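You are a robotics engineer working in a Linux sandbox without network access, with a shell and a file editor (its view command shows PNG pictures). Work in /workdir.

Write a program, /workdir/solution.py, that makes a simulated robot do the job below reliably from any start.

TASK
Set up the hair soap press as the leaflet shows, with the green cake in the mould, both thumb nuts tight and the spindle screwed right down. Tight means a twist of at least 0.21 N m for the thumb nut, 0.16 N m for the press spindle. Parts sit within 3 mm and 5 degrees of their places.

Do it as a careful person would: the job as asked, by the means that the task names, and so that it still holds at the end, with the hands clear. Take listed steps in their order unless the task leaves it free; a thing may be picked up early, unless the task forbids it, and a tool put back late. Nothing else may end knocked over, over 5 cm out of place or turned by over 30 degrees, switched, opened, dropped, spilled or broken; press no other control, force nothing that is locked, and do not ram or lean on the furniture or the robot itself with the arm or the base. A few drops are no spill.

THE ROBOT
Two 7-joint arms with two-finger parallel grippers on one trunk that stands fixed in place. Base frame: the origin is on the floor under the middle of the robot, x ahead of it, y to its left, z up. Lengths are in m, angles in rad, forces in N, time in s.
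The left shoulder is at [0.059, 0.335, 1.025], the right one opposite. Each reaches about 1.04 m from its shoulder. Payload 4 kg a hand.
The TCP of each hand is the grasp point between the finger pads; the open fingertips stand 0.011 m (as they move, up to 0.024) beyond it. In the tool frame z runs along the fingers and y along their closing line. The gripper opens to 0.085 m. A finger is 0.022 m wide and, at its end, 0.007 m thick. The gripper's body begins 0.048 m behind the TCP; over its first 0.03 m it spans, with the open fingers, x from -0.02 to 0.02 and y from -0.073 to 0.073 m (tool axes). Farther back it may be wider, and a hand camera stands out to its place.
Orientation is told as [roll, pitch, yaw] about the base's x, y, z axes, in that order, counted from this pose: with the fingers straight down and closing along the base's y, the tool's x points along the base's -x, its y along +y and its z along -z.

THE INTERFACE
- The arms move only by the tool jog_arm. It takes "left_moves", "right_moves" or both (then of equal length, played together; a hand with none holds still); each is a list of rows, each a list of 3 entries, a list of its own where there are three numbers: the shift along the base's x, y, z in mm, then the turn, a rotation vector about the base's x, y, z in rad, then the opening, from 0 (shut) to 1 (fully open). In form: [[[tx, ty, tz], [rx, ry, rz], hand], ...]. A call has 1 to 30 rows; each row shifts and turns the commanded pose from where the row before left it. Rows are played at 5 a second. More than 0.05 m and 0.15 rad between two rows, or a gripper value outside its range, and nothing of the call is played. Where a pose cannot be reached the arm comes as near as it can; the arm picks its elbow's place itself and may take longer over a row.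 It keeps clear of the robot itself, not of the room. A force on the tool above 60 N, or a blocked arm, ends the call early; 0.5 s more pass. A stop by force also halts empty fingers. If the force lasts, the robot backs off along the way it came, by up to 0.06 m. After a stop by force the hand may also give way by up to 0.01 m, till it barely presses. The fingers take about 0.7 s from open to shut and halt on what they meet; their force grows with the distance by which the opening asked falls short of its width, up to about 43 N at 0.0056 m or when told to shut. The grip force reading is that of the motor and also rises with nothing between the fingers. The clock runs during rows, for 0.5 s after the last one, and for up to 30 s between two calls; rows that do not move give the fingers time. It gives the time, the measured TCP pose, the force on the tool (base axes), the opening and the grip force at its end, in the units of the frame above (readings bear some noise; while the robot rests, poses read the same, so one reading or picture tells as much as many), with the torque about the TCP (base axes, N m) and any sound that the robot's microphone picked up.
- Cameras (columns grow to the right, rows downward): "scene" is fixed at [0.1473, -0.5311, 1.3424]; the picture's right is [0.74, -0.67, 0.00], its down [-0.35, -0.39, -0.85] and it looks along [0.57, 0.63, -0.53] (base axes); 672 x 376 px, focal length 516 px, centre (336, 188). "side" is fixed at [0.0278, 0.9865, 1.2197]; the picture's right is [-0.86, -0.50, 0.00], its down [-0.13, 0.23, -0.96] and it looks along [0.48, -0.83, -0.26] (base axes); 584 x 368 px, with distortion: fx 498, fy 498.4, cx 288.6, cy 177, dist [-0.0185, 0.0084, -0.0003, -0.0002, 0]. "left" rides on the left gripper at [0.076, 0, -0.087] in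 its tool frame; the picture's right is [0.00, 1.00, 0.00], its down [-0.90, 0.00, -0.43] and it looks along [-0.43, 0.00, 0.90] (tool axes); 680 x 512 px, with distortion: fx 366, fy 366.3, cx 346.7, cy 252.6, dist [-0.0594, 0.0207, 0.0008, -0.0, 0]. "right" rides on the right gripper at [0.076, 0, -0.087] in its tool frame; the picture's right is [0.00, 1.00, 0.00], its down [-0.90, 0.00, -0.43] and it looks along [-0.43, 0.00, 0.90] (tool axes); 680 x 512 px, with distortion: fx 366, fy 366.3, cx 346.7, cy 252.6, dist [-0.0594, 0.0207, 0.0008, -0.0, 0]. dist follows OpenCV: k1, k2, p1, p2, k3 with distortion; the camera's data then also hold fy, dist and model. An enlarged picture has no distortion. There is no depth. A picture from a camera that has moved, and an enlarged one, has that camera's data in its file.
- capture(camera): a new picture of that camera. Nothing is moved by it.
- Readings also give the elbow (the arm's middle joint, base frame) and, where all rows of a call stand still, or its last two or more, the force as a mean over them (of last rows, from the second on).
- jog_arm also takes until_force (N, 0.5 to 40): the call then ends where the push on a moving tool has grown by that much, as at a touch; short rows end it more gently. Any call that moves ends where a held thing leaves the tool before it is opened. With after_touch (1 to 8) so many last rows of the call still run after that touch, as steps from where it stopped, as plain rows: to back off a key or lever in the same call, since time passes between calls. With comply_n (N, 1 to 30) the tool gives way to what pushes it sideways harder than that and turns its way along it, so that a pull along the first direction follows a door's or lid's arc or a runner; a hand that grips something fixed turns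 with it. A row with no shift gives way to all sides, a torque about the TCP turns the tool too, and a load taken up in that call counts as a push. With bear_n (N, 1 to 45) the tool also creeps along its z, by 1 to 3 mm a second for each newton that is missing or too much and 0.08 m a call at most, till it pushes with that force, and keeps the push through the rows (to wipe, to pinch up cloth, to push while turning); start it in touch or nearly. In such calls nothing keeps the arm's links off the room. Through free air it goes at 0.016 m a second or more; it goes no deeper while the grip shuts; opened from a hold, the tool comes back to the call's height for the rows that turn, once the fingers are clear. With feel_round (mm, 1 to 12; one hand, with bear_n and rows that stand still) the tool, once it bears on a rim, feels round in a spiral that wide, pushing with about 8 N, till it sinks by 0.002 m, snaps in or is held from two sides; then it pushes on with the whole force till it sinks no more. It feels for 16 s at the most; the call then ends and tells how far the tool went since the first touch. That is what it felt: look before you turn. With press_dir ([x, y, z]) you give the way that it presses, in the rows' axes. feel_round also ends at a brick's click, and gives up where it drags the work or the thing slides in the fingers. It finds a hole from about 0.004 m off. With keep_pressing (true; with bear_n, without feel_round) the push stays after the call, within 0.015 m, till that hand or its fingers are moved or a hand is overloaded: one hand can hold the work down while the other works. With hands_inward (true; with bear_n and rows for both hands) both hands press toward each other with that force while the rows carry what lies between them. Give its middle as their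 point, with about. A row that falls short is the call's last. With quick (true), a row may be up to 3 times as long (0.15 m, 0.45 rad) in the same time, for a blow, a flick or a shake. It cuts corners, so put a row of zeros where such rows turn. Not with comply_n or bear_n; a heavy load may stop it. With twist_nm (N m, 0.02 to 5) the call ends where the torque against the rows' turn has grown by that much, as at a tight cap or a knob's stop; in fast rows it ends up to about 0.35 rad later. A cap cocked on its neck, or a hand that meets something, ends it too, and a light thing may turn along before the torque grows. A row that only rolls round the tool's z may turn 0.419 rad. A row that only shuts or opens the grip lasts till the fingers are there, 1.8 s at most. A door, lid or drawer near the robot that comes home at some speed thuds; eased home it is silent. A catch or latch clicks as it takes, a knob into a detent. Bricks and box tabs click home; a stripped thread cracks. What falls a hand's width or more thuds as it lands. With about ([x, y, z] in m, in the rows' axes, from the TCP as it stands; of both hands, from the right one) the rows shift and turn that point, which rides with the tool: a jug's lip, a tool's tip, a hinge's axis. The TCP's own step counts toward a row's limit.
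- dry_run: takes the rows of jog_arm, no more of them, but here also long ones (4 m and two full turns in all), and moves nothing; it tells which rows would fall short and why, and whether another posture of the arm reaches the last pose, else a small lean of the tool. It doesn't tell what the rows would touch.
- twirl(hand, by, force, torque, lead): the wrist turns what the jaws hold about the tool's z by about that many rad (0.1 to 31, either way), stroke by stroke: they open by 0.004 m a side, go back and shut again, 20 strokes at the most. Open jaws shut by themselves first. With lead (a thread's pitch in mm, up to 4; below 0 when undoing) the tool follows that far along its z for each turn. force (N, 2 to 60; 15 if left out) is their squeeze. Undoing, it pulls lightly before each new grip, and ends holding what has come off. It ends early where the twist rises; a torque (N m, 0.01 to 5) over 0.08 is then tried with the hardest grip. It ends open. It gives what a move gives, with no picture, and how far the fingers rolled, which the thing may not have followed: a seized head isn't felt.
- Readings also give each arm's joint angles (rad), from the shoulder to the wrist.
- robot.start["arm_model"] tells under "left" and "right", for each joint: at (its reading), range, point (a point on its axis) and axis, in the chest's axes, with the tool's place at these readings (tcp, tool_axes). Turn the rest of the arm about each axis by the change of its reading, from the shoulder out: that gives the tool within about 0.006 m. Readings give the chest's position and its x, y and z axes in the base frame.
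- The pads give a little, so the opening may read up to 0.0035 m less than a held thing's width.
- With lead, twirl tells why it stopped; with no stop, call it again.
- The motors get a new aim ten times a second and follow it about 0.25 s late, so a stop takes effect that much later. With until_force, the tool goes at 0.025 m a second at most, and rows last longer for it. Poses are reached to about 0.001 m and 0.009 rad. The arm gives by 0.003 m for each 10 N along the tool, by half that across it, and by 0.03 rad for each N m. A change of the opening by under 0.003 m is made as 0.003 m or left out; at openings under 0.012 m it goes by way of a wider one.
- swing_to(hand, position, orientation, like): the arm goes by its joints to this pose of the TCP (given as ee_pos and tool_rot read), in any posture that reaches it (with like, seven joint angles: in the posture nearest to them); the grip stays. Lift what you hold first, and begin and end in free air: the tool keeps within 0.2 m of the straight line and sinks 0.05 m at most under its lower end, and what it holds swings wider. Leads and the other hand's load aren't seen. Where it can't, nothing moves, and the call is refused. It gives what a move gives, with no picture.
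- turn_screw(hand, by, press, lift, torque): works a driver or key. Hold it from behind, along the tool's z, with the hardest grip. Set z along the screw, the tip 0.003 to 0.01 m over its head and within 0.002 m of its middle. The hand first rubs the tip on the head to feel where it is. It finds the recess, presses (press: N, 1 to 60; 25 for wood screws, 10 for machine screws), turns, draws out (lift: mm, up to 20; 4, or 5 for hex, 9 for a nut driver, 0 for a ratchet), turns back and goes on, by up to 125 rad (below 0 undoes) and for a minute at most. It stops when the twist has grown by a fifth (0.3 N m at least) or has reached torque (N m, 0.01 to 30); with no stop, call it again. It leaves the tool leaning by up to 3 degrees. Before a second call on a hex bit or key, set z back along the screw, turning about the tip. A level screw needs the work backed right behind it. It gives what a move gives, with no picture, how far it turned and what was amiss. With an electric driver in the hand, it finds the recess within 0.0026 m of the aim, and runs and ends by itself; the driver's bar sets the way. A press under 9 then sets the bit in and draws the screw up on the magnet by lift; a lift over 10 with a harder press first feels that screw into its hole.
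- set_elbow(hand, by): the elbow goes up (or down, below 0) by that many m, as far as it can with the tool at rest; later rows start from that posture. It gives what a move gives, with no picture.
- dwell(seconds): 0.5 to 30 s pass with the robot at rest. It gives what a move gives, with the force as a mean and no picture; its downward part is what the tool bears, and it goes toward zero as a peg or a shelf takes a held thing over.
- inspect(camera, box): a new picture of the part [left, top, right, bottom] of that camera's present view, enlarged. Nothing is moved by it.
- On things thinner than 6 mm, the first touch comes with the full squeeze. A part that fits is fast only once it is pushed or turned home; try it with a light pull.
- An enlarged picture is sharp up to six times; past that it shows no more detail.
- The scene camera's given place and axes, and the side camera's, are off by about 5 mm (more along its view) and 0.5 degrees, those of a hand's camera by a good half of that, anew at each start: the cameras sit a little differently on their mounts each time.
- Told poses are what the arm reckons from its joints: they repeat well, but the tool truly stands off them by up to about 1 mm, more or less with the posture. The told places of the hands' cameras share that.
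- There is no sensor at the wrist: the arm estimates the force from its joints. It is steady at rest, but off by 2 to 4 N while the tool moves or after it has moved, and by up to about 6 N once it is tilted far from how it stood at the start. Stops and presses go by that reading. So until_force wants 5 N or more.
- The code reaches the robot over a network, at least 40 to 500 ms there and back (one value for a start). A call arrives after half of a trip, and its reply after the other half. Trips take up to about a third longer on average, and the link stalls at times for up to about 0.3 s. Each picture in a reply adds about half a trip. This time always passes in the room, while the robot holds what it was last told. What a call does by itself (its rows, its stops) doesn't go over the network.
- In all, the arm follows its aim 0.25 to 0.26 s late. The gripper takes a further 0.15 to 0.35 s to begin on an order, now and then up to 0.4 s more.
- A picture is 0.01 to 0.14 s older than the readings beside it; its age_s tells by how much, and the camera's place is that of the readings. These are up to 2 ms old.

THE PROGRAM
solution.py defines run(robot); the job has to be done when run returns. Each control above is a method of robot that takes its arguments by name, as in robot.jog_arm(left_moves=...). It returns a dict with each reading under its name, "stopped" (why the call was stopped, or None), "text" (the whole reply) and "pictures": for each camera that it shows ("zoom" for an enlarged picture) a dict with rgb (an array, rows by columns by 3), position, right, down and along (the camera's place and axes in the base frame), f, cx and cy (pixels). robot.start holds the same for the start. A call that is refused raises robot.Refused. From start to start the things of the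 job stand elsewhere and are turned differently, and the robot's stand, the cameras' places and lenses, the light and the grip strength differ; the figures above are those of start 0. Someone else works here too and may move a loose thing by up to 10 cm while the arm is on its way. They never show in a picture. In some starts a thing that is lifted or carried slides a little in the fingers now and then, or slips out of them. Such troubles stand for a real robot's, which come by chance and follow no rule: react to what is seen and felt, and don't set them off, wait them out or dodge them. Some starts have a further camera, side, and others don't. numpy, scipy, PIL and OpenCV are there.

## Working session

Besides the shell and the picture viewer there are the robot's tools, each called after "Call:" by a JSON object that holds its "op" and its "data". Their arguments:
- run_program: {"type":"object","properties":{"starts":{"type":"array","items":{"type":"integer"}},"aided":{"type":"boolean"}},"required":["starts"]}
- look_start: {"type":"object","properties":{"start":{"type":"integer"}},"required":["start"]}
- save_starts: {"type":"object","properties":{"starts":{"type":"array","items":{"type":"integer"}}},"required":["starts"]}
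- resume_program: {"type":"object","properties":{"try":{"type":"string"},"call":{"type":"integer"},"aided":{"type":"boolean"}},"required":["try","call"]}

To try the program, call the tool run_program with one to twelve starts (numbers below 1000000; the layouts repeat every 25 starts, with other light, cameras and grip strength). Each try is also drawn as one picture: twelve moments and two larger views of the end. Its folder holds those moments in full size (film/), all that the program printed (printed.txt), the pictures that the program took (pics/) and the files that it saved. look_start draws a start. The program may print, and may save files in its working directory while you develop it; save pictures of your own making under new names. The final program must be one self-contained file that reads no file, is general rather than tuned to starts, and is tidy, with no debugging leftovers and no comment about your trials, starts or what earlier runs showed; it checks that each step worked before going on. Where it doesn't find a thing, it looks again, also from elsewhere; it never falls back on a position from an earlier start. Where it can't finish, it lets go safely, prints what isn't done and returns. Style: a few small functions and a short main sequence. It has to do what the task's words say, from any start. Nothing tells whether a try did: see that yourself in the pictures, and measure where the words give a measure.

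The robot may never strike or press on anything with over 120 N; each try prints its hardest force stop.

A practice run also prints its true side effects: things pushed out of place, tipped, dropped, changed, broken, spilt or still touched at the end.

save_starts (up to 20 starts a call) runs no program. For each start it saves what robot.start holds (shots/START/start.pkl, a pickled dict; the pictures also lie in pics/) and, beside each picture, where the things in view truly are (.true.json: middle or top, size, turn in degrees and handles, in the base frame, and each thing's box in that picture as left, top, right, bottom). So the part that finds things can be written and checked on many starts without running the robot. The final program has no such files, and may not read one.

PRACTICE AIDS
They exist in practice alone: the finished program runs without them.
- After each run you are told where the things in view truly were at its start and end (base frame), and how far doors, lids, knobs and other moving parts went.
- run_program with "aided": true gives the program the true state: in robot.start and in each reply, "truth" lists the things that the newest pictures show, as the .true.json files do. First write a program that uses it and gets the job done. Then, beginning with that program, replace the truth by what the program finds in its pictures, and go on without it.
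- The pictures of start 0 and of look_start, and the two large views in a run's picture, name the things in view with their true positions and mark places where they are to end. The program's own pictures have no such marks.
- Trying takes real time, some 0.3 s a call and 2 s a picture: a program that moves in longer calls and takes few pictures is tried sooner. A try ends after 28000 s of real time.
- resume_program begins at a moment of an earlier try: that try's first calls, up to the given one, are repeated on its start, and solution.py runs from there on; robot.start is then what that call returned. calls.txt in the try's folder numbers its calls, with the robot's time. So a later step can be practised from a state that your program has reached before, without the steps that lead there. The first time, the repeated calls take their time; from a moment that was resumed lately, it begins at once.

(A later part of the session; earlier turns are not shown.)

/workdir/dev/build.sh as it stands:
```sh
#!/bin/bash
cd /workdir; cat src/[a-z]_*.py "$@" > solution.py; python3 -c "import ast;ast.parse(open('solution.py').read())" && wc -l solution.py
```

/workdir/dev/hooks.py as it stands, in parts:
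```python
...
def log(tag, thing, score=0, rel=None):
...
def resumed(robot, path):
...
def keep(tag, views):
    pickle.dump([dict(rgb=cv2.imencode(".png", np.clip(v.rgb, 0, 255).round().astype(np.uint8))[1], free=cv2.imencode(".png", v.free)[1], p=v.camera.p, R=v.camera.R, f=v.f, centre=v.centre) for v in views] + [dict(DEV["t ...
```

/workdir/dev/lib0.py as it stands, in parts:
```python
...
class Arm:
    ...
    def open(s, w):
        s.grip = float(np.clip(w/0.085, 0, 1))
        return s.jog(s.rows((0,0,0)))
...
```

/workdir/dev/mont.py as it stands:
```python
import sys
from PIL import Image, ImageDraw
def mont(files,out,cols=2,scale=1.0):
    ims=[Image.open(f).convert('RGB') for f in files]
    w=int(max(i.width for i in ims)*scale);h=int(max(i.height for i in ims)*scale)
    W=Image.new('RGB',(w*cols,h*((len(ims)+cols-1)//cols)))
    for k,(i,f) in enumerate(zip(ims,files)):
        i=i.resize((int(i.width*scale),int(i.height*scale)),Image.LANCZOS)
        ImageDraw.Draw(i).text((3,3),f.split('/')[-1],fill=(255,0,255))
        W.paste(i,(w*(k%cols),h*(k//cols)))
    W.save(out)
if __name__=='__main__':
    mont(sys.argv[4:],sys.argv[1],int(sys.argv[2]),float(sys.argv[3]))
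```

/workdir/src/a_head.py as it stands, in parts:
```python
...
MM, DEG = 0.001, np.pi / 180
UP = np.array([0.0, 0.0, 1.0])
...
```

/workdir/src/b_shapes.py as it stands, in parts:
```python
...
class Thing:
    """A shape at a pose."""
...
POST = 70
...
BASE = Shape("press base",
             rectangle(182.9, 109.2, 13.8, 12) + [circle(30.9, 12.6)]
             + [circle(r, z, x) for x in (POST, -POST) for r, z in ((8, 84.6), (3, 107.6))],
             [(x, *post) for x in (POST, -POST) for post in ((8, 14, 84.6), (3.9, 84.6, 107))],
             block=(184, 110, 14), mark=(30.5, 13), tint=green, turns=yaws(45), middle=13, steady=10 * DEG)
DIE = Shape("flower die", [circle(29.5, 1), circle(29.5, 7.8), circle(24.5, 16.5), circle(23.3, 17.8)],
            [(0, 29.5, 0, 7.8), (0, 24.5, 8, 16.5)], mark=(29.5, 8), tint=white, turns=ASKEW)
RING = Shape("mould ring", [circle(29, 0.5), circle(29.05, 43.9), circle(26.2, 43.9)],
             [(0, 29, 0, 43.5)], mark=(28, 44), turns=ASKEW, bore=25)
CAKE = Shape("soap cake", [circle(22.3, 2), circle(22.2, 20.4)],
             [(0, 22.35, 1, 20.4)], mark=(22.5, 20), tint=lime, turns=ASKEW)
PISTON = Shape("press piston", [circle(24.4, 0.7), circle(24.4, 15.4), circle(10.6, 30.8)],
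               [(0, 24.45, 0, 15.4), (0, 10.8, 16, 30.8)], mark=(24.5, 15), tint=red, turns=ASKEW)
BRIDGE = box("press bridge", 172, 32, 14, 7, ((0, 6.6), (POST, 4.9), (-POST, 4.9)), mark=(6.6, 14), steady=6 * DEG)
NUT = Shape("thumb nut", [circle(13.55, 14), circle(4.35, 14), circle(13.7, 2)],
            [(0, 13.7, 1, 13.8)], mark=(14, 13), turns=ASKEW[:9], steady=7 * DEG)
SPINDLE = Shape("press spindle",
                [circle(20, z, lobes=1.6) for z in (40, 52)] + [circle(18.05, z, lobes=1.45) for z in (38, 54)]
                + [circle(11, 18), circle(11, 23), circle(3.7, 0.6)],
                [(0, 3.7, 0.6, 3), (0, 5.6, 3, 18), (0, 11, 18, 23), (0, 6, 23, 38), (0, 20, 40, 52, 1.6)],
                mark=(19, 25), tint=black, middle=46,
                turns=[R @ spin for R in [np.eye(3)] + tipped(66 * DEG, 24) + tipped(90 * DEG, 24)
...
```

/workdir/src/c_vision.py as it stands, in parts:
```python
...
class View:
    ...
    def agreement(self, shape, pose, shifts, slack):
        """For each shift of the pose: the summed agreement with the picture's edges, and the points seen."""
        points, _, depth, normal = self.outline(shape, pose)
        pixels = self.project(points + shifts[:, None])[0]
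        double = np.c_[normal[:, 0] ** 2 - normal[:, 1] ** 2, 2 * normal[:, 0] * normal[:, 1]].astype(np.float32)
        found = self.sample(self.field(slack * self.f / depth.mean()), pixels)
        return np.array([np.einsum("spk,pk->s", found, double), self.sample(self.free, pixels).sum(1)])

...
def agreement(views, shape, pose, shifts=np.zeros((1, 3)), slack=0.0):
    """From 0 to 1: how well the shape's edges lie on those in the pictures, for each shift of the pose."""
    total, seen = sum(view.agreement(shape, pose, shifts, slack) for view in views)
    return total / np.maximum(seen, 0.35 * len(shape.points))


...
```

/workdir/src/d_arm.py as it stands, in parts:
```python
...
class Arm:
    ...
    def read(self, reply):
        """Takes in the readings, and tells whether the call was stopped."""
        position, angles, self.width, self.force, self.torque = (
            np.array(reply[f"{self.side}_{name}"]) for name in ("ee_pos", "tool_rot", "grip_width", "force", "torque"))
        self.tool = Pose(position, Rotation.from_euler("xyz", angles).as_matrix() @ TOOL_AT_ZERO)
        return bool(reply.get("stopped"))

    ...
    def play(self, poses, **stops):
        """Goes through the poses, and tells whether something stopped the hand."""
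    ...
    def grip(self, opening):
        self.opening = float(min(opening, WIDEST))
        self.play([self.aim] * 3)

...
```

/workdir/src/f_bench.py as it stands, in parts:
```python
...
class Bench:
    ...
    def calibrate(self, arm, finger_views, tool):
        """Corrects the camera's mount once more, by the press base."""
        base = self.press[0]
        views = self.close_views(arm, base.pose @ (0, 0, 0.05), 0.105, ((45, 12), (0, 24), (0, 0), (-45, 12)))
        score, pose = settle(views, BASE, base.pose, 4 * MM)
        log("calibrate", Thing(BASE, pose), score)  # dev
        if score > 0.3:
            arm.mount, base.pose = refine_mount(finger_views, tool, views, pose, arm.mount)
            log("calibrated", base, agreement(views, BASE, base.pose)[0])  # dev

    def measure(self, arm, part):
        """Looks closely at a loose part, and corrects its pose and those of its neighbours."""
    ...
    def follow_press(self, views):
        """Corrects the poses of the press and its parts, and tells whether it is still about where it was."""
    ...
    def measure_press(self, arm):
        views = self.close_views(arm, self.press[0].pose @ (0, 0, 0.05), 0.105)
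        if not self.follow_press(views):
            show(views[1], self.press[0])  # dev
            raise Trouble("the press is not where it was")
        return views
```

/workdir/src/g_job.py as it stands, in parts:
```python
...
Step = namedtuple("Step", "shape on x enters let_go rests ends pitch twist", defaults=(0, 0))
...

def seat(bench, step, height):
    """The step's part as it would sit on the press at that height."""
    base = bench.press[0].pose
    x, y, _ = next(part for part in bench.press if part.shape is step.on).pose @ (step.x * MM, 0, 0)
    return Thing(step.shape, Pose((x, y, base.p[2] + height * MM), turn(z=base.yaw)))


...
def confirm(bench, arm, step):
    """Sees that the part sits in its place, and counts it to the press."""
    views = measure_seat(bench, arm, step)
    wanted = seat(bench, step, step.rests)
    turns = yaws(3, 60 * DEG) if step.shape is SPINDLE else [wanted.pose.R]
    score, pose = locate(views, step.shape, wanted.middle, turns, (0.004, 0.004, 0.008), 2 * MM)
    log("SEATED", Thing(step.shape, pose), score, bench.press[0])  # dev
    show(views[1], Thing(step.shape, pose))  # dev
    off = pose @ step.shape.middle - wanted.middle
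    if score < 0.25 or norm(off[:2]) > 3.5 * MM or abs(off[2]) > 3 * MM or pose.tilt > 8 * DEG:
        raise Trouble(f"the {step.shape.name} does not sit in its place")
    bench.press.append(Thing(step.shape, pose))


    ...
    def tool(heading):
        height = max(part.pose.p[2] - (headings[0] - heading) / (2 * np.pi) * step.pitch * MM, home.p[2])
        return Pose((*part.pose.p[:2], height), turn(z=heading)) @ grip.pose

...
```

Call:
{"op": "run_program", "data": {"starts": [8], "aided": true}}

```text
start 8: the program ran to its end; ended at 431 s after 170 calls; force stops 0; side effects: none; picture: runs/017_start8/film.png
truly, at the start (base frame, m): press base middle [0.718, -0.065, 0.808], turned -175.0 degrees; flower die middle [0.648, 0.08, 0.763], turned -42.0 degrees; mould ring middle [0.79, 0.064, 0.776], turned -105.0 degrees; soap cake middle [0.616, 0.192, 0.761], turned -102.0 degrees; press piston middle [0.76, 0.162, 0.77], turned -31.0 degrees; press bridge middle [0.565, -0.089, 0.761], turned -88.0 degrees; thumb nut middle [0.556, -0.228, 0.761], turned -154.0 degrees; thumb nut middle [0.581, -0.317, 0.761], turned 82.0 degrees; press spindle middle [0.727, -0.257, 0.788], turned -92.0 degrees
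truly, at the end (base frame, m): press base middle [0.718, -0.065, 0.808], turned -175.0 degrees; flower die middle [0.719, -0.066, 0.772], turned -49.0 degrees; mould ring middle [0.719, -0.066, 0.793], turned -119.0 degrees; soap cake middle [0.719, -0.066, 0.792], turned -116.0 degrees; press piston middle [0.76, 0.162, 0.77], turned -31.0 degrees; press bridge middle [0.565, -0.089, 0.761], turned -88.0 degrees; thumb nut middle [0.556, -0.228, 0.761], turned -154.0 degrees; thumb nut middle [0.581, -0.317, 0.761], turned 82.0 degrees; press spindle middle [0.727, -0.257, 0.788], turned -92.0 degrees; parts stand middle [0.727, -0.257, 0.766], turned -92.0 degrees; shampoo bar middle [0.638, -0.39, 0.755], turned -94.0 degrees; work board middle [0.777, -0.078, 0.749], turned -92.0 degrees; hair oil carton middle [0.758, -0.385, 0.756], turned -94.0 degrees; leaflet middle [0.94, -0.083, 0.887], turned -92.0 degrees; green mailer left inner wall middle [0.658, -0.501, 0.746], turned to 0.0 degrees (shut 90.0, open 0.0)
truly, parts that move: green mailer left inner wall turns from 90 (shut) to 0 (open) degrees: 0 at the start, 0 to 0 on the way, 0 at the end; green mailer left front ear turns from 90 (shut) to 0 (open) degrees: -0 at the start, -0 to -0 on the way, -0 at the end; green mailer left wall top turns from 90 (shut) to 0 (open) degrees: 0 at the start, 0 to 0 on the way, 0 at the end; green mailer left outer wall turns from 90 (shut) to 0 (open) degrees: -0 at the start, -0 to -0 on the way, -0 at the end; green mailer front wall turns from 90 (shut) to 0 (open) degrees: 0 at the start, 0 to 0 on the way, 0 at the end; green mailer left back ear turns from 90 (shut) to 0 (open) degrees: 0 at the start, 0 to 0 on the way, 0 at the end
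18 -66 806] tilt 0.0 err [-0.1 -1.5 -1.6] tilt 0 rel [ 0.6 -0.   1.2] yaw -0.14
survey press bridge 0.87 [565 -92 759] tilt 0.0 err [-0.4 -3.  -2.4] tilt 0
survey press piston 0.63 [763 161 762] tilt 0.0 err [ 2.6 -0.6 -7.8] tilt 0
survey soap cake 0.21 [ 571 -557  765] tilt 28.3 err [-148.  -490.9  -27.3] tilt 0
survey thumb nut 0.84 [ 556 -232  759] tilt 12.8 err [ 0.3 -4.2 -1.9] tilt 0
survey thumb nut 0.75 [ 580 -320  759] tilt 0.0 err [-0.5 -3.  -1.5] tilt 0
survey hair oil carton 0.65 [ 754 -383  762] tilt 0.0 err [-4.2  2.1  6.5] tilt 0
survey shampoo bar 0.78 [ 638 -394  752] tilt 0.0 err [ 0.5 -4.1 -3.1] tilt 0
survey parts stand 0.45 [ 726 -259  764] tilt 0.0 err [-0.6 -2.4 -1.9] tilt 0
survey press spindle 0.67 [ 728 -260  784] tilt 0.0 err [ 0.9 -3.2 -4. ] tilt 0
Trying again: the soap cake was not found.
base press base 0.58 [717 -66 806] tilt 0.0 err [-0.5 -1.5 -2.1] tilt 0 rel [-0.4  0.  -0.5] yaw 0.21
survey press bridge 0.87 [564 -92 758] tilt 0.0 err [-0.9 -3.2 -3. ] tilt 0
survey press piston 0.63 [760 160 767] tilt 4.1 err [ 0.2 -1.8 -2.6] tilt 0
survey soap cake 0.26 [715 -81 779] tilt 15.3 err [ -4.1 -14.8 -13. ] tilt 0
survey thumb nut 0.86 [ 582 -319  756] tilt 10.6 err [ 0.7 -1.8 -5.2] tilt 0
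survey thumb nut 0.80 [ 555 -230  760] tilt 11.4 err [-1.3 -1.7 -1.4] tilt 0
survey hair oil carton 0.76 [ 758 -387  755] tilt 0.0 err [ 0.  -2.2 -0.9] tilt 0
survey shampoo bar 0.78 [ 637 -392  754] tilt 2.6 err [-0.7 -2.1 -1.3] tilt 0
survey parts stand 0.53 [ 726 -259  764] tilt 0.0 err [-0.7 -2.4 -1.9] tilt 0
survey press spindle 0.51 [ 726 -259  786] tilt 0.0 err [-0.9 -2.2 -2.3] tilt 0
Trying again: the soap cake was not found.
base press base 0.55 [718 -67 806] tilt 0.0 err [ 0.  -1.6 -1.6] tilt 0 rel [ 0.5 -0.1  0.4] yaw 0.10
survey press bridge 0.87 [565 -92 759] tilt 0.0 err [-0.2 -3.  -2.1] tilt 0
survey press piston 0.63 [763 161 762] tilt 0.0 err [ 2.8 -1.1 -7.7] tilt 0
survey soap cake 0.24 [ 558 -238  764] tilt 0.0 err [-161.3 -171.9  -28.3] tilt 0
survey thumb nut 0.84 [ 556 -231  761] tilt 0.0 err [-0.3 -3.4 -0.4] tilt 0
survey thumb nut 0.77 [ 581 -321  759] tilt 8.1 err [-0.3 -4.1 -1.9] tilt 0
survey hair oil carton 0.73 [ 759 -388  753] tilt 0.0 err [ 0.8 -3.1 -2.5] tilt 0
survey shampoo bar 0.77 [ 639 -394  753] tilt 0.0 err [ 0.6 -3.6 -2.4] tilt 0
survey parts stand 0.46 [ 727 -259  764] tilt 0.0 err [-0.4 -2.4 -1.6] tilt 0
survey press spindle 0.66 [ 728 -260  785] tilt 0.0 err [ 0.5 -3.1 -3. ] tilt 0
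Not done: gave up.
```

```bash
cd /workdir && grep -v "^survey" runs/017_start8/printed.txt | cut -c1-160; python3 dev/mont.py /tmp/m.png 4 0.55 $(ls runs/017_start8/v0*.jpg | tail -12)
```

```text
calibrated left 0.8711050510406494
calibrated right 0.8742981910705566
calibrate press base 0.70 [718 -65 807] tilt 0.0 err [ 0.4  0.  -0.6] tilt 0
calibrated press base 0.71 [718 -65 807] tilt 0.0 err [ 0.2 -0.1 -0.6] tilt 0
calibrate press base 0.66 [718 -65 807] tilt 0.0 err [-0.2 -0.4 -0.8] tilt 0
calibrated press base 0.69 [718 -67 807] tilt 0.5 err [-0.3 -1.6 -1.2] tilt 0
=== checkpoint 1 calls 42 time 108.4 real 75 cpu 35
plan flower die cost 0.24 right grip 1 lean 12 [  6.08 -10.34  -4.5 ]
measure flower die 0.71 [648  78 762] tilt 0.0 err [-0.1 -1.6 -0.8] tilt 0
plan flower die cost 0.24 right grip 1 lean 12 [  6.16 -10.3   -4.01]
again flower die 0.49 [648  79 762] tilt 0.0 err [-0.1 -0.6 -0.7] tilt 0
width 0.0488 tool error [-0.72  0.05  0.24]
load first 0.68 shift [ 0.54  0.23 -0.17] tilt [-0.43 -0.17 -0.09] width 0.0488  TRUE [ 1.05 -0.87 -0.6 ] tilt 0 vs 0.1
base press base 0.68 [718 -67 807] tilt 0.0 err [ 0.  -1.9 -1.3] tilt 0 rel [ 0.2  0.1 -0.1] yaw 0.59
put cost 0.00 [  5.19 -10.82   3.65]
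load hover 0.72 shift [ 0.88  0.27 -0.17] tilt [-0.44 -0.07 -0.09] width 0.0488  TRUE [ 1.31 -0.45 -0.43] tilt 0 vs 0.2
put 6 False [-0.2   0.59 -0.08] [-0.4 -1.6  3.8]
base press base 0.68 [718 -67 807] tilt 0.0 err [-0.3 -1.5 -1.1] tilt 0 rel [-0.3  0.4  0.2] yaw -0.44
SEATED flower die 0.78 [719 -68 771] tilt 0.0 err [-0.4 -1.6 -1.2] tilt 0 rel [ 0.8 -1.1  8.9] yaw -0.23
=== checkpoint 2 calls 67 time 163.0 real 107 cpu 40
plan mould ring cost 0.48 left grip 2 lean 24 [-13.74 -17.42  -3.85]
measure mould ring 0.79 [791  64 775] tilt 0.0 err [ 0.7 -0.  -1.1] tilt 0
plan mould ring cost 0.48 left grip 2 lean 24 [ -8.95 -22.27  -1.52]
again mould ring 0.79 [791  64 775] tilt 0.0 err [ 0.8  0.  -0.7] tilt 0
width 0.0576 tool error [ 0.26 -0.12  0.77]
load first 0.67 shift [-0.23 -0.31 -0.28] tilt [ 0.09 -1.09  0.04] width 0.0576  TRUE [-0.21  0.18 -1.35] tilt 0 vs 0.2
base press base 0.66 [718 -65 807] tilt 0.0 err [ 0.3  0.1 -1. ] tilt 0 rel [0.8 1.6 0.1] yaw -0.44
  on flower die 0.67 [719 -66 771] tilt 0.0 err [ 0.3  0.  -0.9] tilt 0 rel [ 0.9 -1.2  8.9] yaw -0.17
put cost 0.00 [-13.85 -19.6   -3.94]
load hover 0.80 shift [ 0.36 -0.42 -0.64] tilt [ 0.03 -0.22  0.01] width 0.0576  TRUE [-0.36 -0.31 -1.19] tilt 0 vs 0.2
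put 6 True [-0.08 -0.69  6.36] [-2.3 -0.3 -2. ]
put 12 False [ 0.22 -0.49 -0.74] [-3.5  2.6  4.3]
base press base 0.69 [718 -65 807] tilt 0.0 err [ 0.1 -0.  -0.7] tilt 0 rel [-0.2 -0.2  0.2] yaw 0.10
  on flower die 0.35 [718 -66 773] tilt 7.2 err [-0.6  0.3  0.9] tilt 0 rel [-0.8 -0.4 10.6] yaw -0.85
SEATED mould ring 0.88 [720 -66 792] tilt 0.0 err [ 0.5 -0.3 -0.9] tilt 0 rel [ 1.3 -1.4 16.7] yaw -1.52
=== checkpoint 3 calls 95 time 222.6 real 141 cpu 44
plan soap cake cost 0.48 left grip 2 lean 24 [-20.76 -23.1    1.11]
measure soap cake 0.64 [616 191 759] tilt 15.3 err [ 0.5 -0.7 -1.5] tilt 16
plan soap cake cost 0.48 left grip 2 lean 24 [-22.32 -23.8   -2.3 ]
again soap cake 0.72 [617 192 760] tilt 16.0 err [ 0.7 -0.4 -0.8] tilt 16
width 0.0428 tool error [-0.17  0.29 -0.05]
load first 0.70 shift [ 1.12 -0.25 -0.16] tilt [-0.75 -0.91 -0.33] width 0.0428  TRUE [ 1.01 -0.27 -1.33] tilt 16 vs 15.3
base press base 0.65 [719 -65 807] tilt 0.0 err [ 0.6  0.2 -1.2] tilt 0 rel [ 0.5  0.2 -0.5] yaw -0.03
  on mould ring 0.86 [720 -66 792] tilt 0.0 err [ 0.8 -0.3 -1.1] tilt 0 rel [ 1.  -1.5 17. ] yaw -1.05
put cost 0.00 [-13.83 -19.62  -3.87]
load hover 0.72 shift [ 1.48 -0.08 -0.45] tilt [-0.95 -0.88 -0.42] width 0.0428  TRUE [ 1.74  0.11 -1.88] tilt 1 vs 0.1
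put 6 False [-0.25 -0.02 -1.47] [-3.5  1.7  2.5]
base press base 0.64 [718 -65 808] tilt 0.0 err [-0.2 -0.3 -0.1] tilt 0 rel [-0.8 -0.4  1.1] yaw 0.02
  on mould ring 0.87 [720 -66 792] tilt 0.0 err [ 0.7 -0.2 -0.6] tilt 0 rel [ 1.8 -1.1 16.3] yaw -0.80
SEATED soap cake 0.74 [720 -67 788] tilt 0.0 err [ 1.4 -0.9 -4. ] tilt 0 rel [ 2.4 -1.9 23.7] yaw 1.76
Trying again: the soap cake does not sit in its place.
base press base 0.59 [717 -66 805] tilt 0.0 err [-0.7 -1.5 -2.8] tilt 0 rel [-0.6 -1.2 -2.7] yaw 0.38
Trying again: the soap cake was not found.
base press base 0.55 [718 -66 806] tilt 0.0 err [-0.1 -1.5 -1.6] tilt 0 rel [ 0.6 -0.   1.2] yaw -0.14
Trying again: the soap cake was not found.
base press base 0.58 [717 -66 806] tilt 0.0 err [-0.5 -1.5 -2.1] tilt 0 rel [-0.4  0.  -0.5] yaw 0.21
Trying again: the soap cake was not found.
base press base 0.55 [718 -67 806] tilt 0.0 err [ 0.  -1.6 -1.6] tilt 0 rel [ 0.5 -0.1  0.4] yaw 0.10
Not done: gave up.
```

View /tmp/m.png

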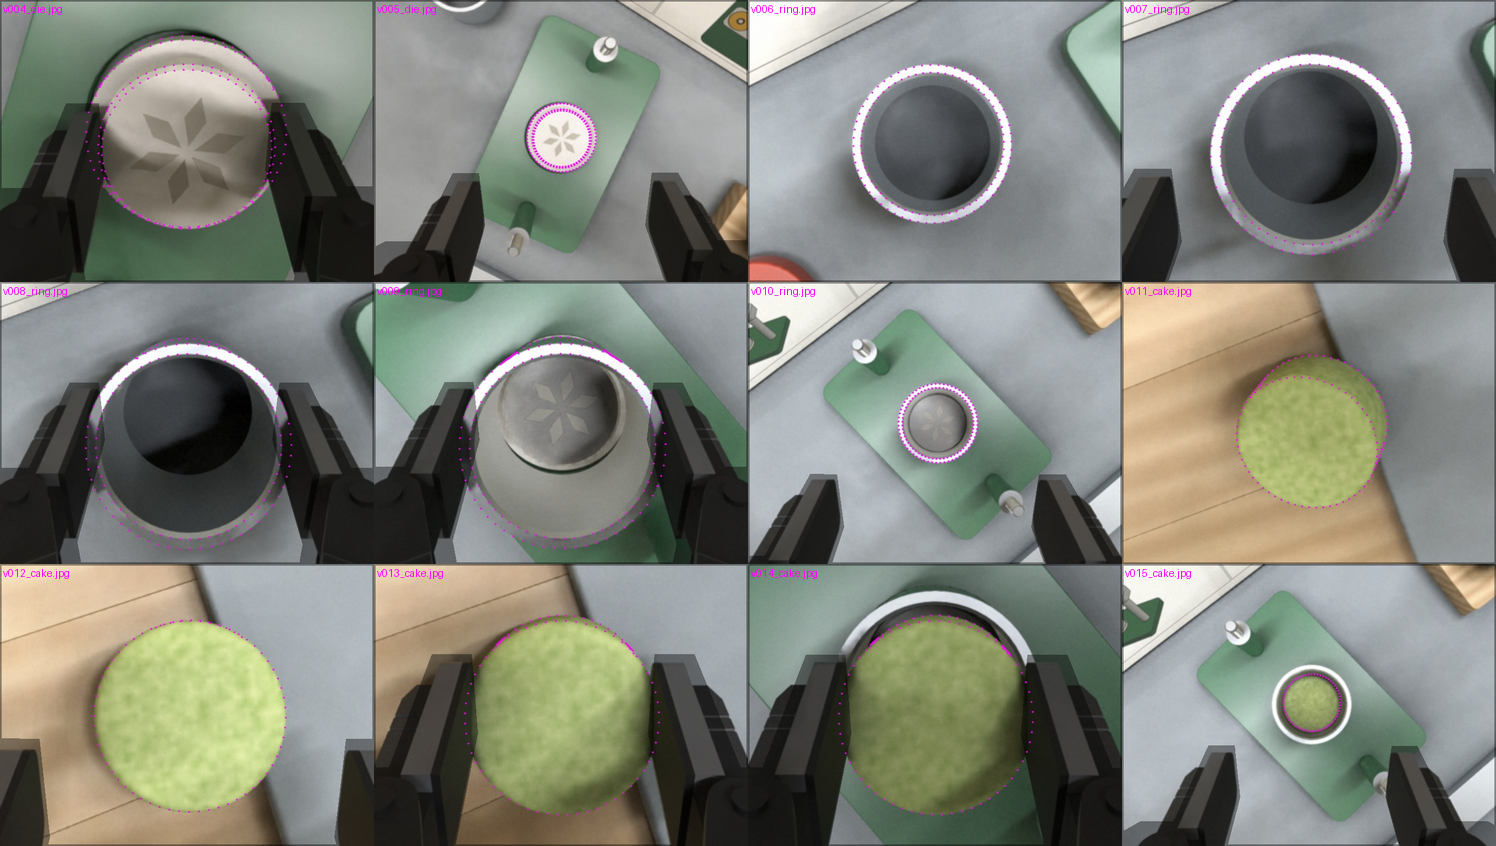

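```bash
cd /workdir && ls runs/017_start8/pics | head -80 | tr '\n' ' '; grep -n inspect runs/017_start8/calls.txt | head -40 | tr '\n' ';'; cat runs/017_start8/pics/$(ls runs/017_start8/pics | grep json | sed -n 12p)
```

```text
000_left.json 000_left.png 000_right.json 000_right.png 000_scene.json 000_scene.png 000_side.json 000_side.png 004_zoom.json 004_zoom.png 005_zoom.json 005_zoom.png 006_zoom.json 006_zoom.png 010_zoom.json 010_zoom.png 011_zoom.json 011_zoom.png 012_zoom.json 012_zoom.png 015_zoom.json 015_zoom.png 019_zoom.json 019_zoom.png 023_zoom.json 023_zoom.png 027_zoom.json 027_zoom.png 033_zoom.json 033_zoom.png 035_zoom.json 035_zoom.png 038_zoom.json 038_zoom.png 040_zoom.json 040_zoom.png 046_zoom.json 046_zoom.png 048_zoom.json 048_zoom.png 051_zoom.json 051_zoom.png 053_zoom.json 053_zoom.png 056_zoom.json 056_zoom.png 058_zoom.json 058_zoom.png 062_zoom.json 062_zoom.png 066_zoom.json 066_zoom.png 070_zoom.json 070_zoom.png 072_zoom.json 072_zoom.png 076_zoom.json 076_zoom.png 082_zoom.json 082_zoom.png 084_zoom.json 084_zoom.png 089_zoom.json 089_zoom.png 091_zoom.json 091_zoom.png 095_zoom.json 095_zoom.png 099_zoom.json 099_zoom.png 102_zoom.json 102_zoom.png 104_zoom.json 104_zoom.png 108_zoom.json 108_zoom.png 115_zoom.json 115_zoom.png 117_zoom.json 117_zoom.png 3:3 9.6 s inspect;4:4 10.0 s inspect;5:5 10.4 s inspect;8:8 21.1 s inspect;9:9 21.5 s inspect;10:10 21.9 s inspect;13:13 24.7 s inspect;16:16 27.2 s inspect;19:19 33.2 s inspect;22:22 39.1 s inspect;26:26 76.9 s inspect;28:28 80.8 s inspect;30:30 84.2 s inspect;32:32 87.9 s inspect;36:36 98.0 s inspect;38:38 102.0 s inspect;40:40 105.0 s inspect;42:42 108.7 s inspect;44:44 116.5 s inspect;46:46 119.8 s inspect;49:49 128.6 s inspect;52:52 133.7 s inspect;55:55 139.2 s inspect;57:57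 142.5 s inspect;60:60 149.9 s inspect;65:65 159.9 s inspect;67:67 163.3 s inspect;71:71 174.6 s inspect;73:73 177.8 s inspect;76:76 185.1 s inspect;79:79 190.8 s inspect;82:82 196.4 s inspect;84:84 199.8 s inspect;87:87 206.9 s inspect;93:93 219.4 s inspect;95:95 222.8 s inspect;97:97 228.8 s inspect;99:99 231.8 s inspect;102:102 241.1 s inspect;105:105 246.2 s inspect;{"position": [0.4505, -0.2009, 1.1305], "right": [-0.0051, -1.0, 0.0006], "down": [-0.9429, 0.0046, -0.3329], "along": [0.3329, -0.0022, -0.943], "f": 360.7, "cx": 346.8, "cy": 253.7, "age_s": 0.076}
```

```bash
cd /workdir && python3 - <<'E'
p='src/f_bench.py'; s=open(p).read()
s=s.replace('''        if not self.follow_press(views):
            show''','''        keep("press", views)  # dev
        if not self.follow_press(views):
            show''')
s=s.replace('''            log("calibrated", base, agreement(views, BASE, base.pose)[0])  # dev
''','''            log("calibrated", base, agreement(views, BASE, base.pose)[0])  # dev
            keep("calib", views)  # dev
''')
open(p,'w').write(s)
p='src/g_job.py'; s=open(p).read()
a=s.index("STEPS = "); b=s.index("def seat(")
s=s[:a]+'''STEPS = (Step(DIE, BASE, 0, 14, 9, 9, 9),
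         Step(RING, DIE, 0, 27, 17, 17, 17),
         Step(CAKE, RING, 0, 61, 49.5, 27, 27),
         Step(PISTON, RING, 0, 61, 49, 49, 49),
         Step(BRIDGE, BASE, 0, 108, 85, 85, 85),
         Step(NUT, BASE, POST, 108, 106.5, 106.5, 99, 1.25, 0.21),
         Step(NUT, BASE, -POST, 108, 106.5, 106.5, 99, 1.25, 0.21),
         Step(SPINDLE, BRIDGE, 0, 99, 92, 92, 81.5, 2, 0.16))


'''+s[b:]
s=s.replace("abs(off[2]) > 3 * MM or pose.tilt","not -6 * MM < off[2] < 3 * MM or pose.tilt")
s=s.replace("    bench.press.append(Thing(step.shape, pose))","    bench.press.append(Thing(step.shape, wanted.pose + off * (1, 1, 0)))")
open(p,'w').write(s)
E
dev/build.sh dev/hooks.py
```

```text
1125 solution.py
```

Call:
{"op": "run_program", "data": {"starts": [8], "aided": true}}

```text
start 8: the program ran to its end; ended at 560 s after 243 calls; force stops 0; side effects: none; picture: runs/018_start8/film.png
truly, at the start (base frame, m): press base middle [0.718, -0.065, 0.808], turned -175.0 degrees; flower die middle [0.648, 0.08, 0.763], turned -42.0 degrees; mould ring middle [0.79, 0.064, 0.776], turned -105.0 degrees; soap cake middle [0.616, 0.192, 0.761], turned -102.0 degrees; press piston middle [0.76, 0.162, 0.77], turned -31.0 degrees; press bridge middle [0.565, -0.089, 0.761], turned -88.0 degrees; thumb nut middle [0.556, -0.228, 0.761], turned -154.0 degrees; thumb nut middle [0.581, -0.317, 0.761], turned 82.0 degrees; press spindle middle [0.727, -0.257, 0.788], turned -92.0 degrees
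truly, at the end (base frame, m): press base middle [0.718, -0.063, 0.808], turned -173.0 degrees; flower die middle [0.718, -0.064, 0.772], turned -54.0 degrees; mould ring middle [0.718, -0.064, 0.793], turned -124.0 degrees; soap cake middle [0.72, -0.064, 0.792], turned -115.0 degrees; press piston middle [0.718, -0.064, 0.819], turned -48.0 degrees; press bridge middle [0.718, -0.063, 0.846], turned -173.0 degrees; thumb nut middle [0.788, -0.055, 0.867], turned -142.0 degrees; thumb nut middle [0.581, -0.317, 0.761], turned 82.0 degrees; press spindle middle [0.727, -0.257, 0.788], turned -92.0 degrees; parts stand middle [0.727, -0.257, 0.766], turned -92.0 degrees; shampoo bar middle [0.638, -0.39, 0.755], turned -94.0 degrees; work board middle [0.777, -0.078, 0.749], turned -92.0 degrees; hair oil carton middle [0.758, -0.385, 0.756], turned -94.0 degrees; leaflet middle [0.94, -0.083, 0.887], turned -92.0 degrees; green mailer left inner wall middle [0.658, -0.501, 0.746], turned to 0.0 degrees (shut 90.0, open 0.0)
truly, parts that move: green mailer left inner wall turns from 90 (shut) to 0 (open) degrees: 0 at the start, 0 to 0 on the way, 0 at the end; green mailer left front ear turns from 90 (shut) to 0 (open) degrees: -0 at the start, -0 to -0 on the way, -0 at the end; green mailer left wall top turns from 90 (shut) to 0 (open) degrees: 0 at the start, 0 to 0 on the way, 0 at the end; green mailer left outer wall turns from 90 (shut) to 0 (open) degrees: -0 at the start, -0 to -0 on the way, -0 at the end; green mailer front wall turns from 90 (shut) to 0 (open) degrees: 0 at the start, 0 to 0 on the way, 0 at the end; green mailer left back ear turns from 90 (shut) to 0 (open) degrees: 0 at the start, 0 to 0 on the way, 0 at the end
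 -65 805] tilt 0.0 err [-0.4 -2.1 -3. ] tilt 0 rel [ 0.1  2.4 -2.3] yaw 1.91
survey thumb nut 0.86 [ 582 -319  757] tilt 11.1 err [ 0.8 -1.6 -4.2] tilt 0
survey thumb nut 0.49 [726 -82 768] tilt 13.9 err [-62.3 -26.8 -98.7] tilt 0
survey hair oil carton 0.76 [ 757 -387  755] tilt 0.0 err [-1.1 -2.1 -0.6] tilt 0
survey shampoo bar 0.78 [ 637 -392  754] tilt 2.5 err [-0.8 -1.9 -1. ] tilt 0
survey parts stand 0.53 [ 726 -259  764] tilt 0.0 err [-0.7 -2.3 -1.7] tilt 0
survey press spindle 0.48 [ 475 -502  769] tilt 69.1 err [-252.  -245.4  -19.4] tilt 0
Trying again: no grip reaches both the thumb nut and its place.
base press base 0.48 [719 -65 804] tilt 0.0 err [ 0.8 -1.9 -3.6] tilt 0 rel [ 1.1  0.  -0.6] yaw 0.07
survey thumb nut 0.76 [ 581 -320  760] tilt 0.0 err [-0.4 -2.9 -1.2] tilt 0
survey thumb nut 0.69 [719 -85 771] tilt 14.8 err [-68.9 -29.5 -96. ] tilt 0
survey hair oil carton 0.73 [ 758 -387  754] tilt 0.0 err [ 0.2 -2.3 -1.6] tilt 0
survey shampoo bar 0.78 [ 638 -393  753] tilt 0.0 err [ 0.3 -3.  -1.9] tilt 0
survey parts stand 0.47 [ 726 -259  765] tilt 0.0 err [-0.9 -1.9 -0.5] tilt 0
survey press spindle 0.65 [ 727 -259  786] tilt 0.0 err [-0.2 -2.5 -1.9] tilt 0
Trying again: no grip reaches both the thumb nut and its place.
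base press base 0.52 [718 -65 805] tilt 0.0 err [-0.3 -2.  -2.7] tilt 0 rel [-1.1  0.   1. ] yaw -0.34
survey thumb nut 0.87 [ 582 -319  756] tilt 10.5 err [ 0.8 -1.8 -4.7] tilt 0
survey thumb nut 0.56 [718 -89 779] tilt 16.0 err [-69.8 -34.  -87.9] tilt 0
survey hair oil carton 0.76 [ 757 -387  755] tilt 0.0 err [-1.1 -2.  -0.6] tilt 0
survey shampoo bar 0.78 [ 637 -392  754] tilt 2.5 err [-0.6 -2.1 -1.4] tilt 0
survey parts stand 0.53 [ 726 -259  764] tilt 0.0 err [-0.5 -2.4 -1.5] tilt 0
survey press spindle 0.48 [ 475 -501  768] tilt 67.9 err [-251.8 -244.2  -19.9] tilt 0
Trying again: no grip reaches both the thumb nut and its place.
base press base 0.47 [719 -65 805] tilt 0.0 err [ 0.8 -1.7 -3.2] tilt 0 rel [ 1.1  0.2 -0.5] yaw -0.07
survey thumb nut 0.76 [ 580 -323  760] tilt 18.1 err [-0.6 -5.8 -1. ] tilt 0
survey thumb nut 0.65 [720 -83 766] tilt 15.2 err [ -67.6  -27.9 -101.2] tilt 0
survey hair oil carton 0.69 [ 760 -387  755] tilt 3.4 err [ 2.3 -2.2 -1. ] tilt 0
survey shampoo bar 0.78 [ 639 -394  752] tilt 0.0 err [ 0.9 -3.8 -3.1] tilt 0
survey parts stand 0.45 [ 727 -259  764] tilt 0.0 err [-0.2 -2.3 -1.5] tilt 0
survey press spindle 0.67 [ 728 -260  785] tilt 0.0 err [ 0.8 -2.9 -3.1] tilt 0
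Not done: gave up.
```

```bash
cd /workdir && grep -v "^survey" runs/018_start8/printed.txt | cut -c1-160 | sed -n '/checkpoint 4/,$p' | head -60; python3 dev/mont.py /tmp/m.png 4 0.55 $(ls runs/018_start8/v0*.jpg | tail -12)
```

```text
=== checkpoint 4 calls 119 time 270.7 real 161 cpu 48
plan press piston cost 0.48 left grip 2 lean 24 [ -5.23 -23.42   1.36]
measure press piston 0.75 [761 162 768] tilt 0.0 err [ 0.8  0.4 -1.6] tilt 0
plan press piston cost 0.48 left grip 2 lean 24 [ -7.22 -22.89  -3.67]
again press piston 0.64 [761 162 769] tilt 0.0 err [ 0.6  0.2 -1.2] tilt 0
width 0.0217 tool error [ 0.32 -0.23  0.01]
load first 0.59 shift [ 0.13 -0.05 -0.91] tilt [-0.21  1.25 -0.09] width 0.0217  TRUE [ 0.04  0.5  -1.75] tilt 1 vs 0.1
base press base 0.63 [719 -65 807] tilt 0.0 err [ 0.6 -0.1 -0.7] tilt 0 rel [-0.1 -0.1 -0.4] yaw -0.10
  on mould ring 0.89 [720 -66 792] tilt 0.0 err [ 0.9 -0.4 -1.3] tilt 0 rel [ 1.2 -1.4 16.3] yaw -0.55
put cost 0.00 [-13.83 -19.61  -3.88]
load hover 0.70 shift [ 2.29 -0.21 -2.9 ] tilt [-0.48  3.1  -0.21] width 0.0217  TRUE [ 0.47 -0.23 -2.11] tilt 1 vs 0.1
put 6 False [ 0.52 -0.23 -0.58] [-2.9  1.2  1.7]
base press base 0.68 [718 -65 808] tilt 0.0 err [ 0.4 -0.2 -0.2] tilt 0 rel [-0.2 -0.1  0.5] yaw 0.25
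  on mould ring 0.89 [720 -66 792] tilt 0.0 err [ 0.7 -0.2 -0.6] tilt 0 rel [ 1.2 -1.2 16.5] yaw -0.97
SEATED press piston 0.79 [720 -67 818] tilt 0.0 err [ 0.2 -0.6 -1.4] tilt 0 rel [ 1.7 -1.6 48.2] yaw -1.88
=== checkpoint 5 calls 144 time 319.6 real 187 cpu 52
plan press bridge cost 0.54 right grip 1 lean 12 [11.99  0.35 66.31]
measure press bridge 0.92 [565 -91 759] tilt 0.0 err [-0.3 -2.3 -1.9] tilt 0
plan press bridge cost 0.54 right grip 1 lean 12 [11.99  0.38 66.48]
again press bridge 0.89 [565 -91 760] tilt 0.0 err [-0.4 -2.1 -1.1] tilt 0
width 0.0319 tool error [ 0.9  -0.52 -0.01]
load first 0.84 shift [ 0.85 -0.8  -0.97] tilt [ 0.51 -0.59  0.11] width 0.0319  TRUE [ 2.55  0.36 -1.38] tilt 0 vs 0.3
base press base 0.60 [718 -67 808] tilt 0.0 err [ 0.  -2.3  0.5] tilt 0 rel [-0.6 -2.1  0.7] yaw 0.23
put cost 0.02 [  1.11 -11.95 -16.72]
load hover 0.67 shift [ 1.96  0.22 -0.04] tilt [ 0.35 -0.55  0.07] width 0.0319  TRUE [ 1.46 -0.58 -1.61] tilt 0 vs 0.1
put 6 True [ 0.51 -0.01 20.55] [ 0.  -0.2 -0.3]
put 12 True [ 0.71  0.29 20.45] [-0.1  0.3  0. ]
base press base 0.32 [718 -66 807] tilt 0.0 err [-0.3 -1.5 -0.6] tilt 0 rel [-0.2  0.9 -1.1] yaw -0.44
SEATED press bridge 0.82 [718 -66 845] tilt 0.0 err [-0.2 -1.4 -1.4] tilt 0 rel [ 0.1  0.1 84. ] yaw 0.23
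=== checkpoint 6 calls 172 time 378.5 real 220 cpu 54
plan thumb nut cost 0.48 right grip 2 lean 24 [  4.22 -23.62  -1.68]
measure thumb nut 0.78 [ 556 -230  760] tilt 0.0 err [-0.2 -1.7 -1. ] tilt 0
plan thumb nut cost 0.48 right grip 2 lean 24 [  6.3  -23.16   3.46]
again thumb nut 0.92 [ 556 -229  761] tilt 0.0 err [-0.3 -1.2 -0.5] tilt 0
width 0.0276 tool error [ 0.51 -0.52  0.12]
load first 0.78 shift [0.01 0.12 0.09] tilt [-0.22 -2.25 -0.1 ] width 0.0276  TRUE [ 1.47 -0.05 -0.43] tilt 0 vs 0.1
base press base 0.62 [718 -68 807] tilt 0.0 err [-0.2 -2.5 -0.8] tilt 0 rel [-0.  -1.  -0.1] yaw 0.29
put cost 0.00 [ 10.2  -21.73   4.71]
load hover 0.75 shift [-0.26  0.31  0.12] tilt [-0.42 -4.75 -0.18] width 0.0276  TRUE [ 0.69 -0.47 -0.32] tilt 0 vs 0.1
put 6 True [-0.52  5.14 -0.13] [ 3.5  3.9 -1.8]
Trying again: the right arm fell short.
base press base 0.52 [718 -65 805] tilt 0.0 err [-0.4 -2.1 -3. ] tilt 0 rel [ 0.1  2.4 -2.3] yaw 1.91
Trying again: no grip reaches both the thumb nut and its place.
base press base 0.48 [719 -65 804] tilt 0.0 err [ 0.8 -1.9 -3.6] tilt 0 rel [ 1.1  0.  -0.6] yaw 0.07
Trying again: no grip reaches both the thumb nut and its place.
base press base 0.52 [718 -65 805] tilt 0.0 err [-0.3 -2.  -2.7] tilt 0 rel [-1.1  0.   1. ] yaw -0.34
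Trying again: no grip reaches both the thumb nut and its place.
base press base 0.47 [719 -65 805] tilt 0.0 err [ 0.8 -1.7 -3.2] tilt 0 rel [ 1.1  0.2 -0.5] yaw -0.07
Not done: gave up.
```

View /tmp/m.png

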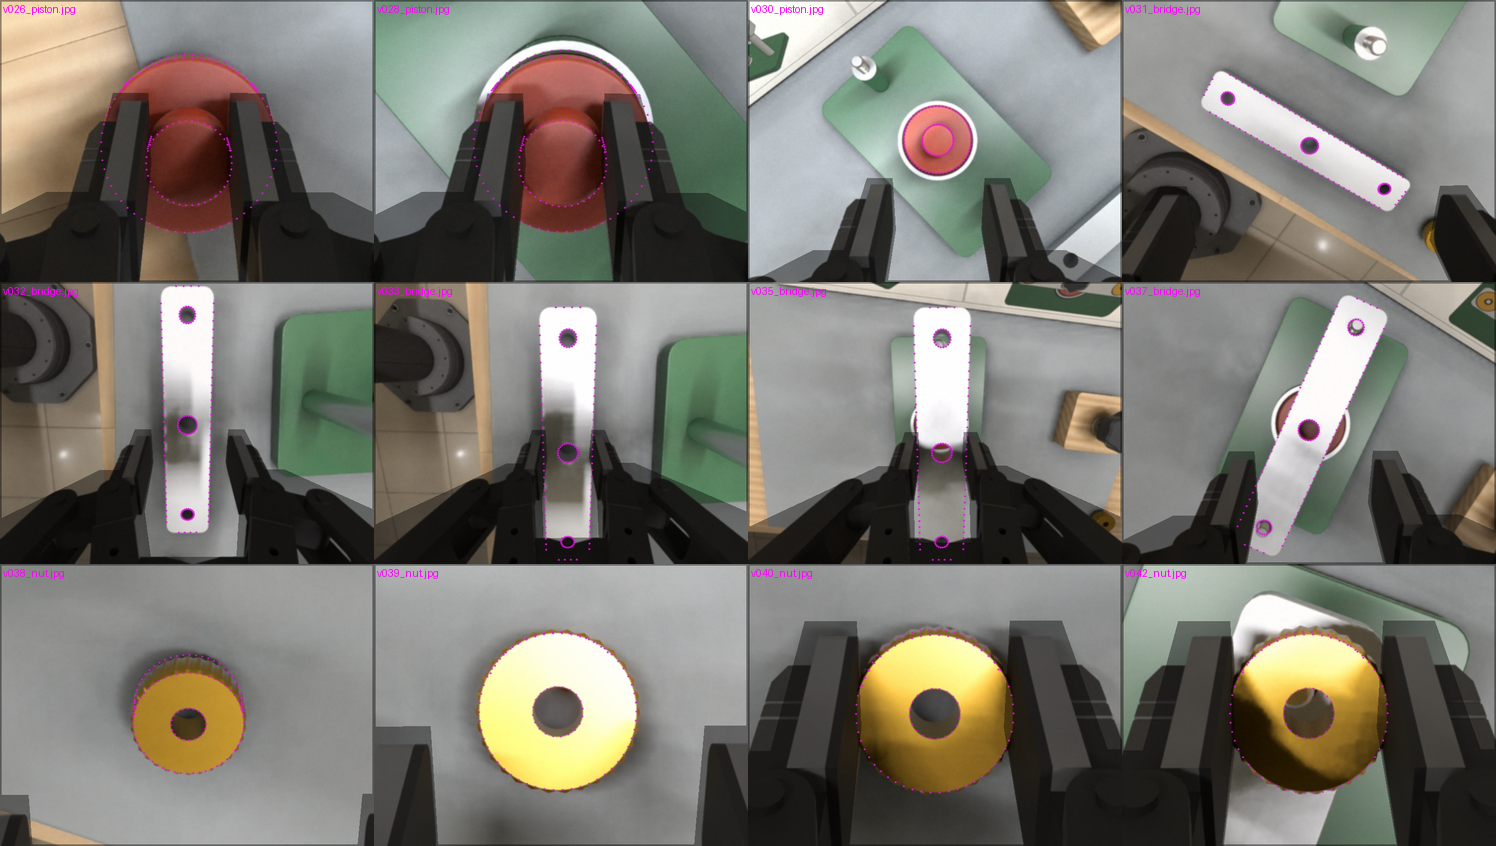

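```bash
cd /workdir && sed -n 172,200p runs/018_start8/calls.txt | cut -c1-160
```

```text
172 378.8 s inspect
173 385.8 s jog_arm
174 386.1 s inspect
175 388.8 s jog_arm
176 389.0 s inspect
177 394.0 s jog_arm
178 398.8 s jog_arm
179 399.0 s inspect
180 401.9 s jog_arm
181 403.9 s jog_arm
182 404.1 s inspect
183 406.1 s jog_arm
184 409.4 s jog_arm
185 409.6 s inspect
186 412.6 s jog_arm
187 412.9 s inspect
188 415.4 s jog_arm
189 416.8 s jog_arm
190 417.0 s inspect
191 419.1 s jog_arm
192 421.3 s jog_arm
193 423.3 s jog_arm
194 425.0 s jog_arm
195 426.9 s jog_arm
196 428.1 s jog_arm
197 431.9 s swing_to
198 432.2 s inspect
199 433.9 s jog_arm
200 437.9 s swing_to
```

```bash
cd /workdir && cat > dev/x3.py <<'E'
def run(robot):
    bench, robot = resumed(robot, "/workdir/runs/018_start8/state6.pkl")
    arm = bench.arms[1]; arm.opening = 0
    p0 = arm.tool.p.copy()
    def tr():
        r = robot.capture(camera="right")
        return [(t["name"][-4:], t["centre"], t["yaw"], t["tilt"]) for t in r["truth"] if "centre" in t and ("base" in t["name"] or ("nut" in t["name"] and t["centre"][2] > 0.8))]
    print(tr())
    for dz in (-3, -1.5, -1, -1, -1, -1, -1, -1, -1):
        arm.play([arm.aim + UP * dz * MM] * 3)
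        print(np.round((arm.aim.p - p0) / MM, 1), np.round((arm.tool.p - p0) / MM, 1), arm.force, arm.torque, tr())
    arm.grip(0.04)
    print(np.round((arm.tool.p - p0) / MM, 1), arm.force, arm.torque, tr())
E
dev/build.sh dev/hooks.py dev/x3.py
```

```text
1138 solution.py
```

Call:
{"op": "resume_program", "data": {"try": "018_start8", "call": 190, "aided": true}}

```text
start 8: the program ran to its end; ended at 436 s after 21 calls; force stops 0; side effects: none; picture: runs/019_start8/film.png
truly, at the start (base frame, m): press base middle [0.718, -0.065, 0.808], turned -175.0 degrees; flower die middle [0.648, 0.08, 0.763], turned -42.0 degrees; mould ring middle [0.79, 0.064, 0.776], turned -105.0 degrees; soap cake middle [0.616, 0.192, 0.761], turned -102.0 degrees; press piston middle [0.76, 0.162, 0.77], turned -31.0 degrees; press bridge middle [0.565, -0.089, 0.761], turned -88.0 degrees; thumb nut middle [0.556, -0.228, 0.761], turned -154.0 degrees; thumb nut middle [0.581, -0.317, 0.761], turned 82.0 degrees; press spindle middle [0.727, -0.257, 0.788], turned -92.0 degrees
truly, at the end (base frame, m): press base middle [0.718, -0.065, 0.808], turned -175.0 degrees; flower die middle [0.719, -0.065, 0.772], turned -56.0 degrees; mould ring middle [0.719, -0.066, 0.793], turned -124.0 degrees; soap cake middle [0.72, -0.064, 0.792], turned -116.0 degrees; press piston middle [0.72, -0.066, 0.819], turned -49.0 degrees; press bridge middle [0.718, -0.065, 0.846], turned -175.0 degrees; thumb nut middle [0.788, -0.062, 0.868], turned -143.0 degrees; thumb nut middle [0.581, -0.317, 0.761], turned 82.0 degrees; press spindle middle [0.727, -0.257, 0.788], turned -92.0 degrees; work board middle [0.777, -0.078, 0.749], turned -92.0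 degrees; leaflet middle [0.94, -0.083, 0.887], turned -92.0 degrees; parts stand middle [0.727, -0.257, 0.766], turned -92.0 degrees; hair oil carton middle [0.758, -0.385, 0.756], turned -94.0 degrees; shampoo bar middle [0.638, -0.39, 0.755], turned -94.0 degrees
truly, parts that move: green mailer left inner wall turns from 90 (shut) to 0 (open) degrees: 0 at the start, 0 to 0 on the way, 0 at the end; green mailer left front ear turns from 90 (shut) to 0 (open) degrees: -0 at the start, -0 to -0 on the way, -0 at the end; green mailer left wall top turns from 90 (shut) to 0 (open) degrees: 0 at the start, 0 to 0 on the way, 0 at the end; green mailer left outer wall turns from 90 (shut) to 0 (open) degrees: -0 at the start, -0 to -0 on the way, -0 at the end; green mailer front wall turns from 90 (shut) to 0 (open) degrees: 0 at the start, 0 to 0 on the way, 0 at the end; green mailer left back ear turns from 90 (shut) to 0 (open) degrees: 0 at the start, 0 to 0 on the way, 0 at the end
[('base', [0.718, -0.065, 0.808], -175.0, 0), (' nut', [0.788, -0.061, 0.875], -143.0, 0)]
[ 0.  0. -3.] [-0.1 -0.4 -3.2] [-0.4 -0.3 -0.4] [ 0.11 -0.16  0.11] [('base', [0.718, -0.065, 0.808], -175.0, 0), (' nut', [0.788, -0.061, 0.873], -143.0, 0)]
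[ 0.   0.  -4.5] [ 0.  -0.1 -4.5] [-0.2  0.1 -0.1] [-0.03 -0.13  0.04] [('base', [0.718, -0.065, 0.808], -175.0, 0), (' nut', [0.788, -0.061, 0.871], -143.0, 0)]
[ 0.   0.  -5.5] [ 0.  -0.2 -5.8] [-0.5  0.1 -0.6] [ 0.04 -0.13  0.07] [('base', [0.718, -0.065, 0.808], -175.0, 0), (' nut', [0.788, -0.061, 0.87], -143.0, 0)]
[ 0.   0.  -6.5] [ 0.2  0.  -6.5] [-0.3  0.4  0.6] [ 0.04 -0.09  0.1 ] [('base', [0.718, -0.065, 0.808], -175.0, 0), (' nut', [0.788, -0.061, 0.869], -143.0, 0)]
[ 0.   0.  -7.5] [ 0.1 -0.1 -6.5] [-0.6  0.2  2.4] [ 0.05 -0.08  0.11] [('base', [0.718, -0.065, 0.808], -175.0, 0), (' nut', [0.788, -0.061, 0.869], -143.0, 0)]
[ 0.   0.  -8.5] [ 0.1 -0.1 -6.5] [-0.8  0.1  3.9] [ 0.04 -0.09  0.11] [('base', [0.718, -0.065, 0.808], -175.0, 0), (' nut', [0.788, -0.061, 0.869], -143.0, 0)]
[ 0.   0.  -9.5] [ 0.2  0.  -6.5] [-1.2  0.   5. ] [ 0.04 -0.06  0.11] [('base', [0.718, -0.065, 0.808], -175.0, 0), (' nut', [0.789, -0.061, 0.869], -143.0, 0)]
[  0.    0.  -10.5] [ 0.3  0.  -6.5] [-1.6 -0.3  5.9] [ 0.05 -0.06  0.11] [('base', [0.718, -0.065, 0.808], -175.0, 0), (' nut', [0.789, -0.061, 0.869], -143.0, 0)]
[  0.    0.  -11.5] [ 0.3  0.  -6.6] [-0.3  0.1  6.7] [ 0.05 -0.05  0.09] [('base', [0.718, -0.065, 0.808], -175.0, 0), (' nut', [0.789, -0.061, 0.869], -143.0, 0)]
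[ 0.2  0.1 -6.6] [-0.5  0.1  0.1] [ 0.08 -0.08  0.11] [('base', [0.718, -0.065, 0.808], -175.0, 0), (' nut', [0.788, -0.062, 0.868], -143.0, 10)]
```

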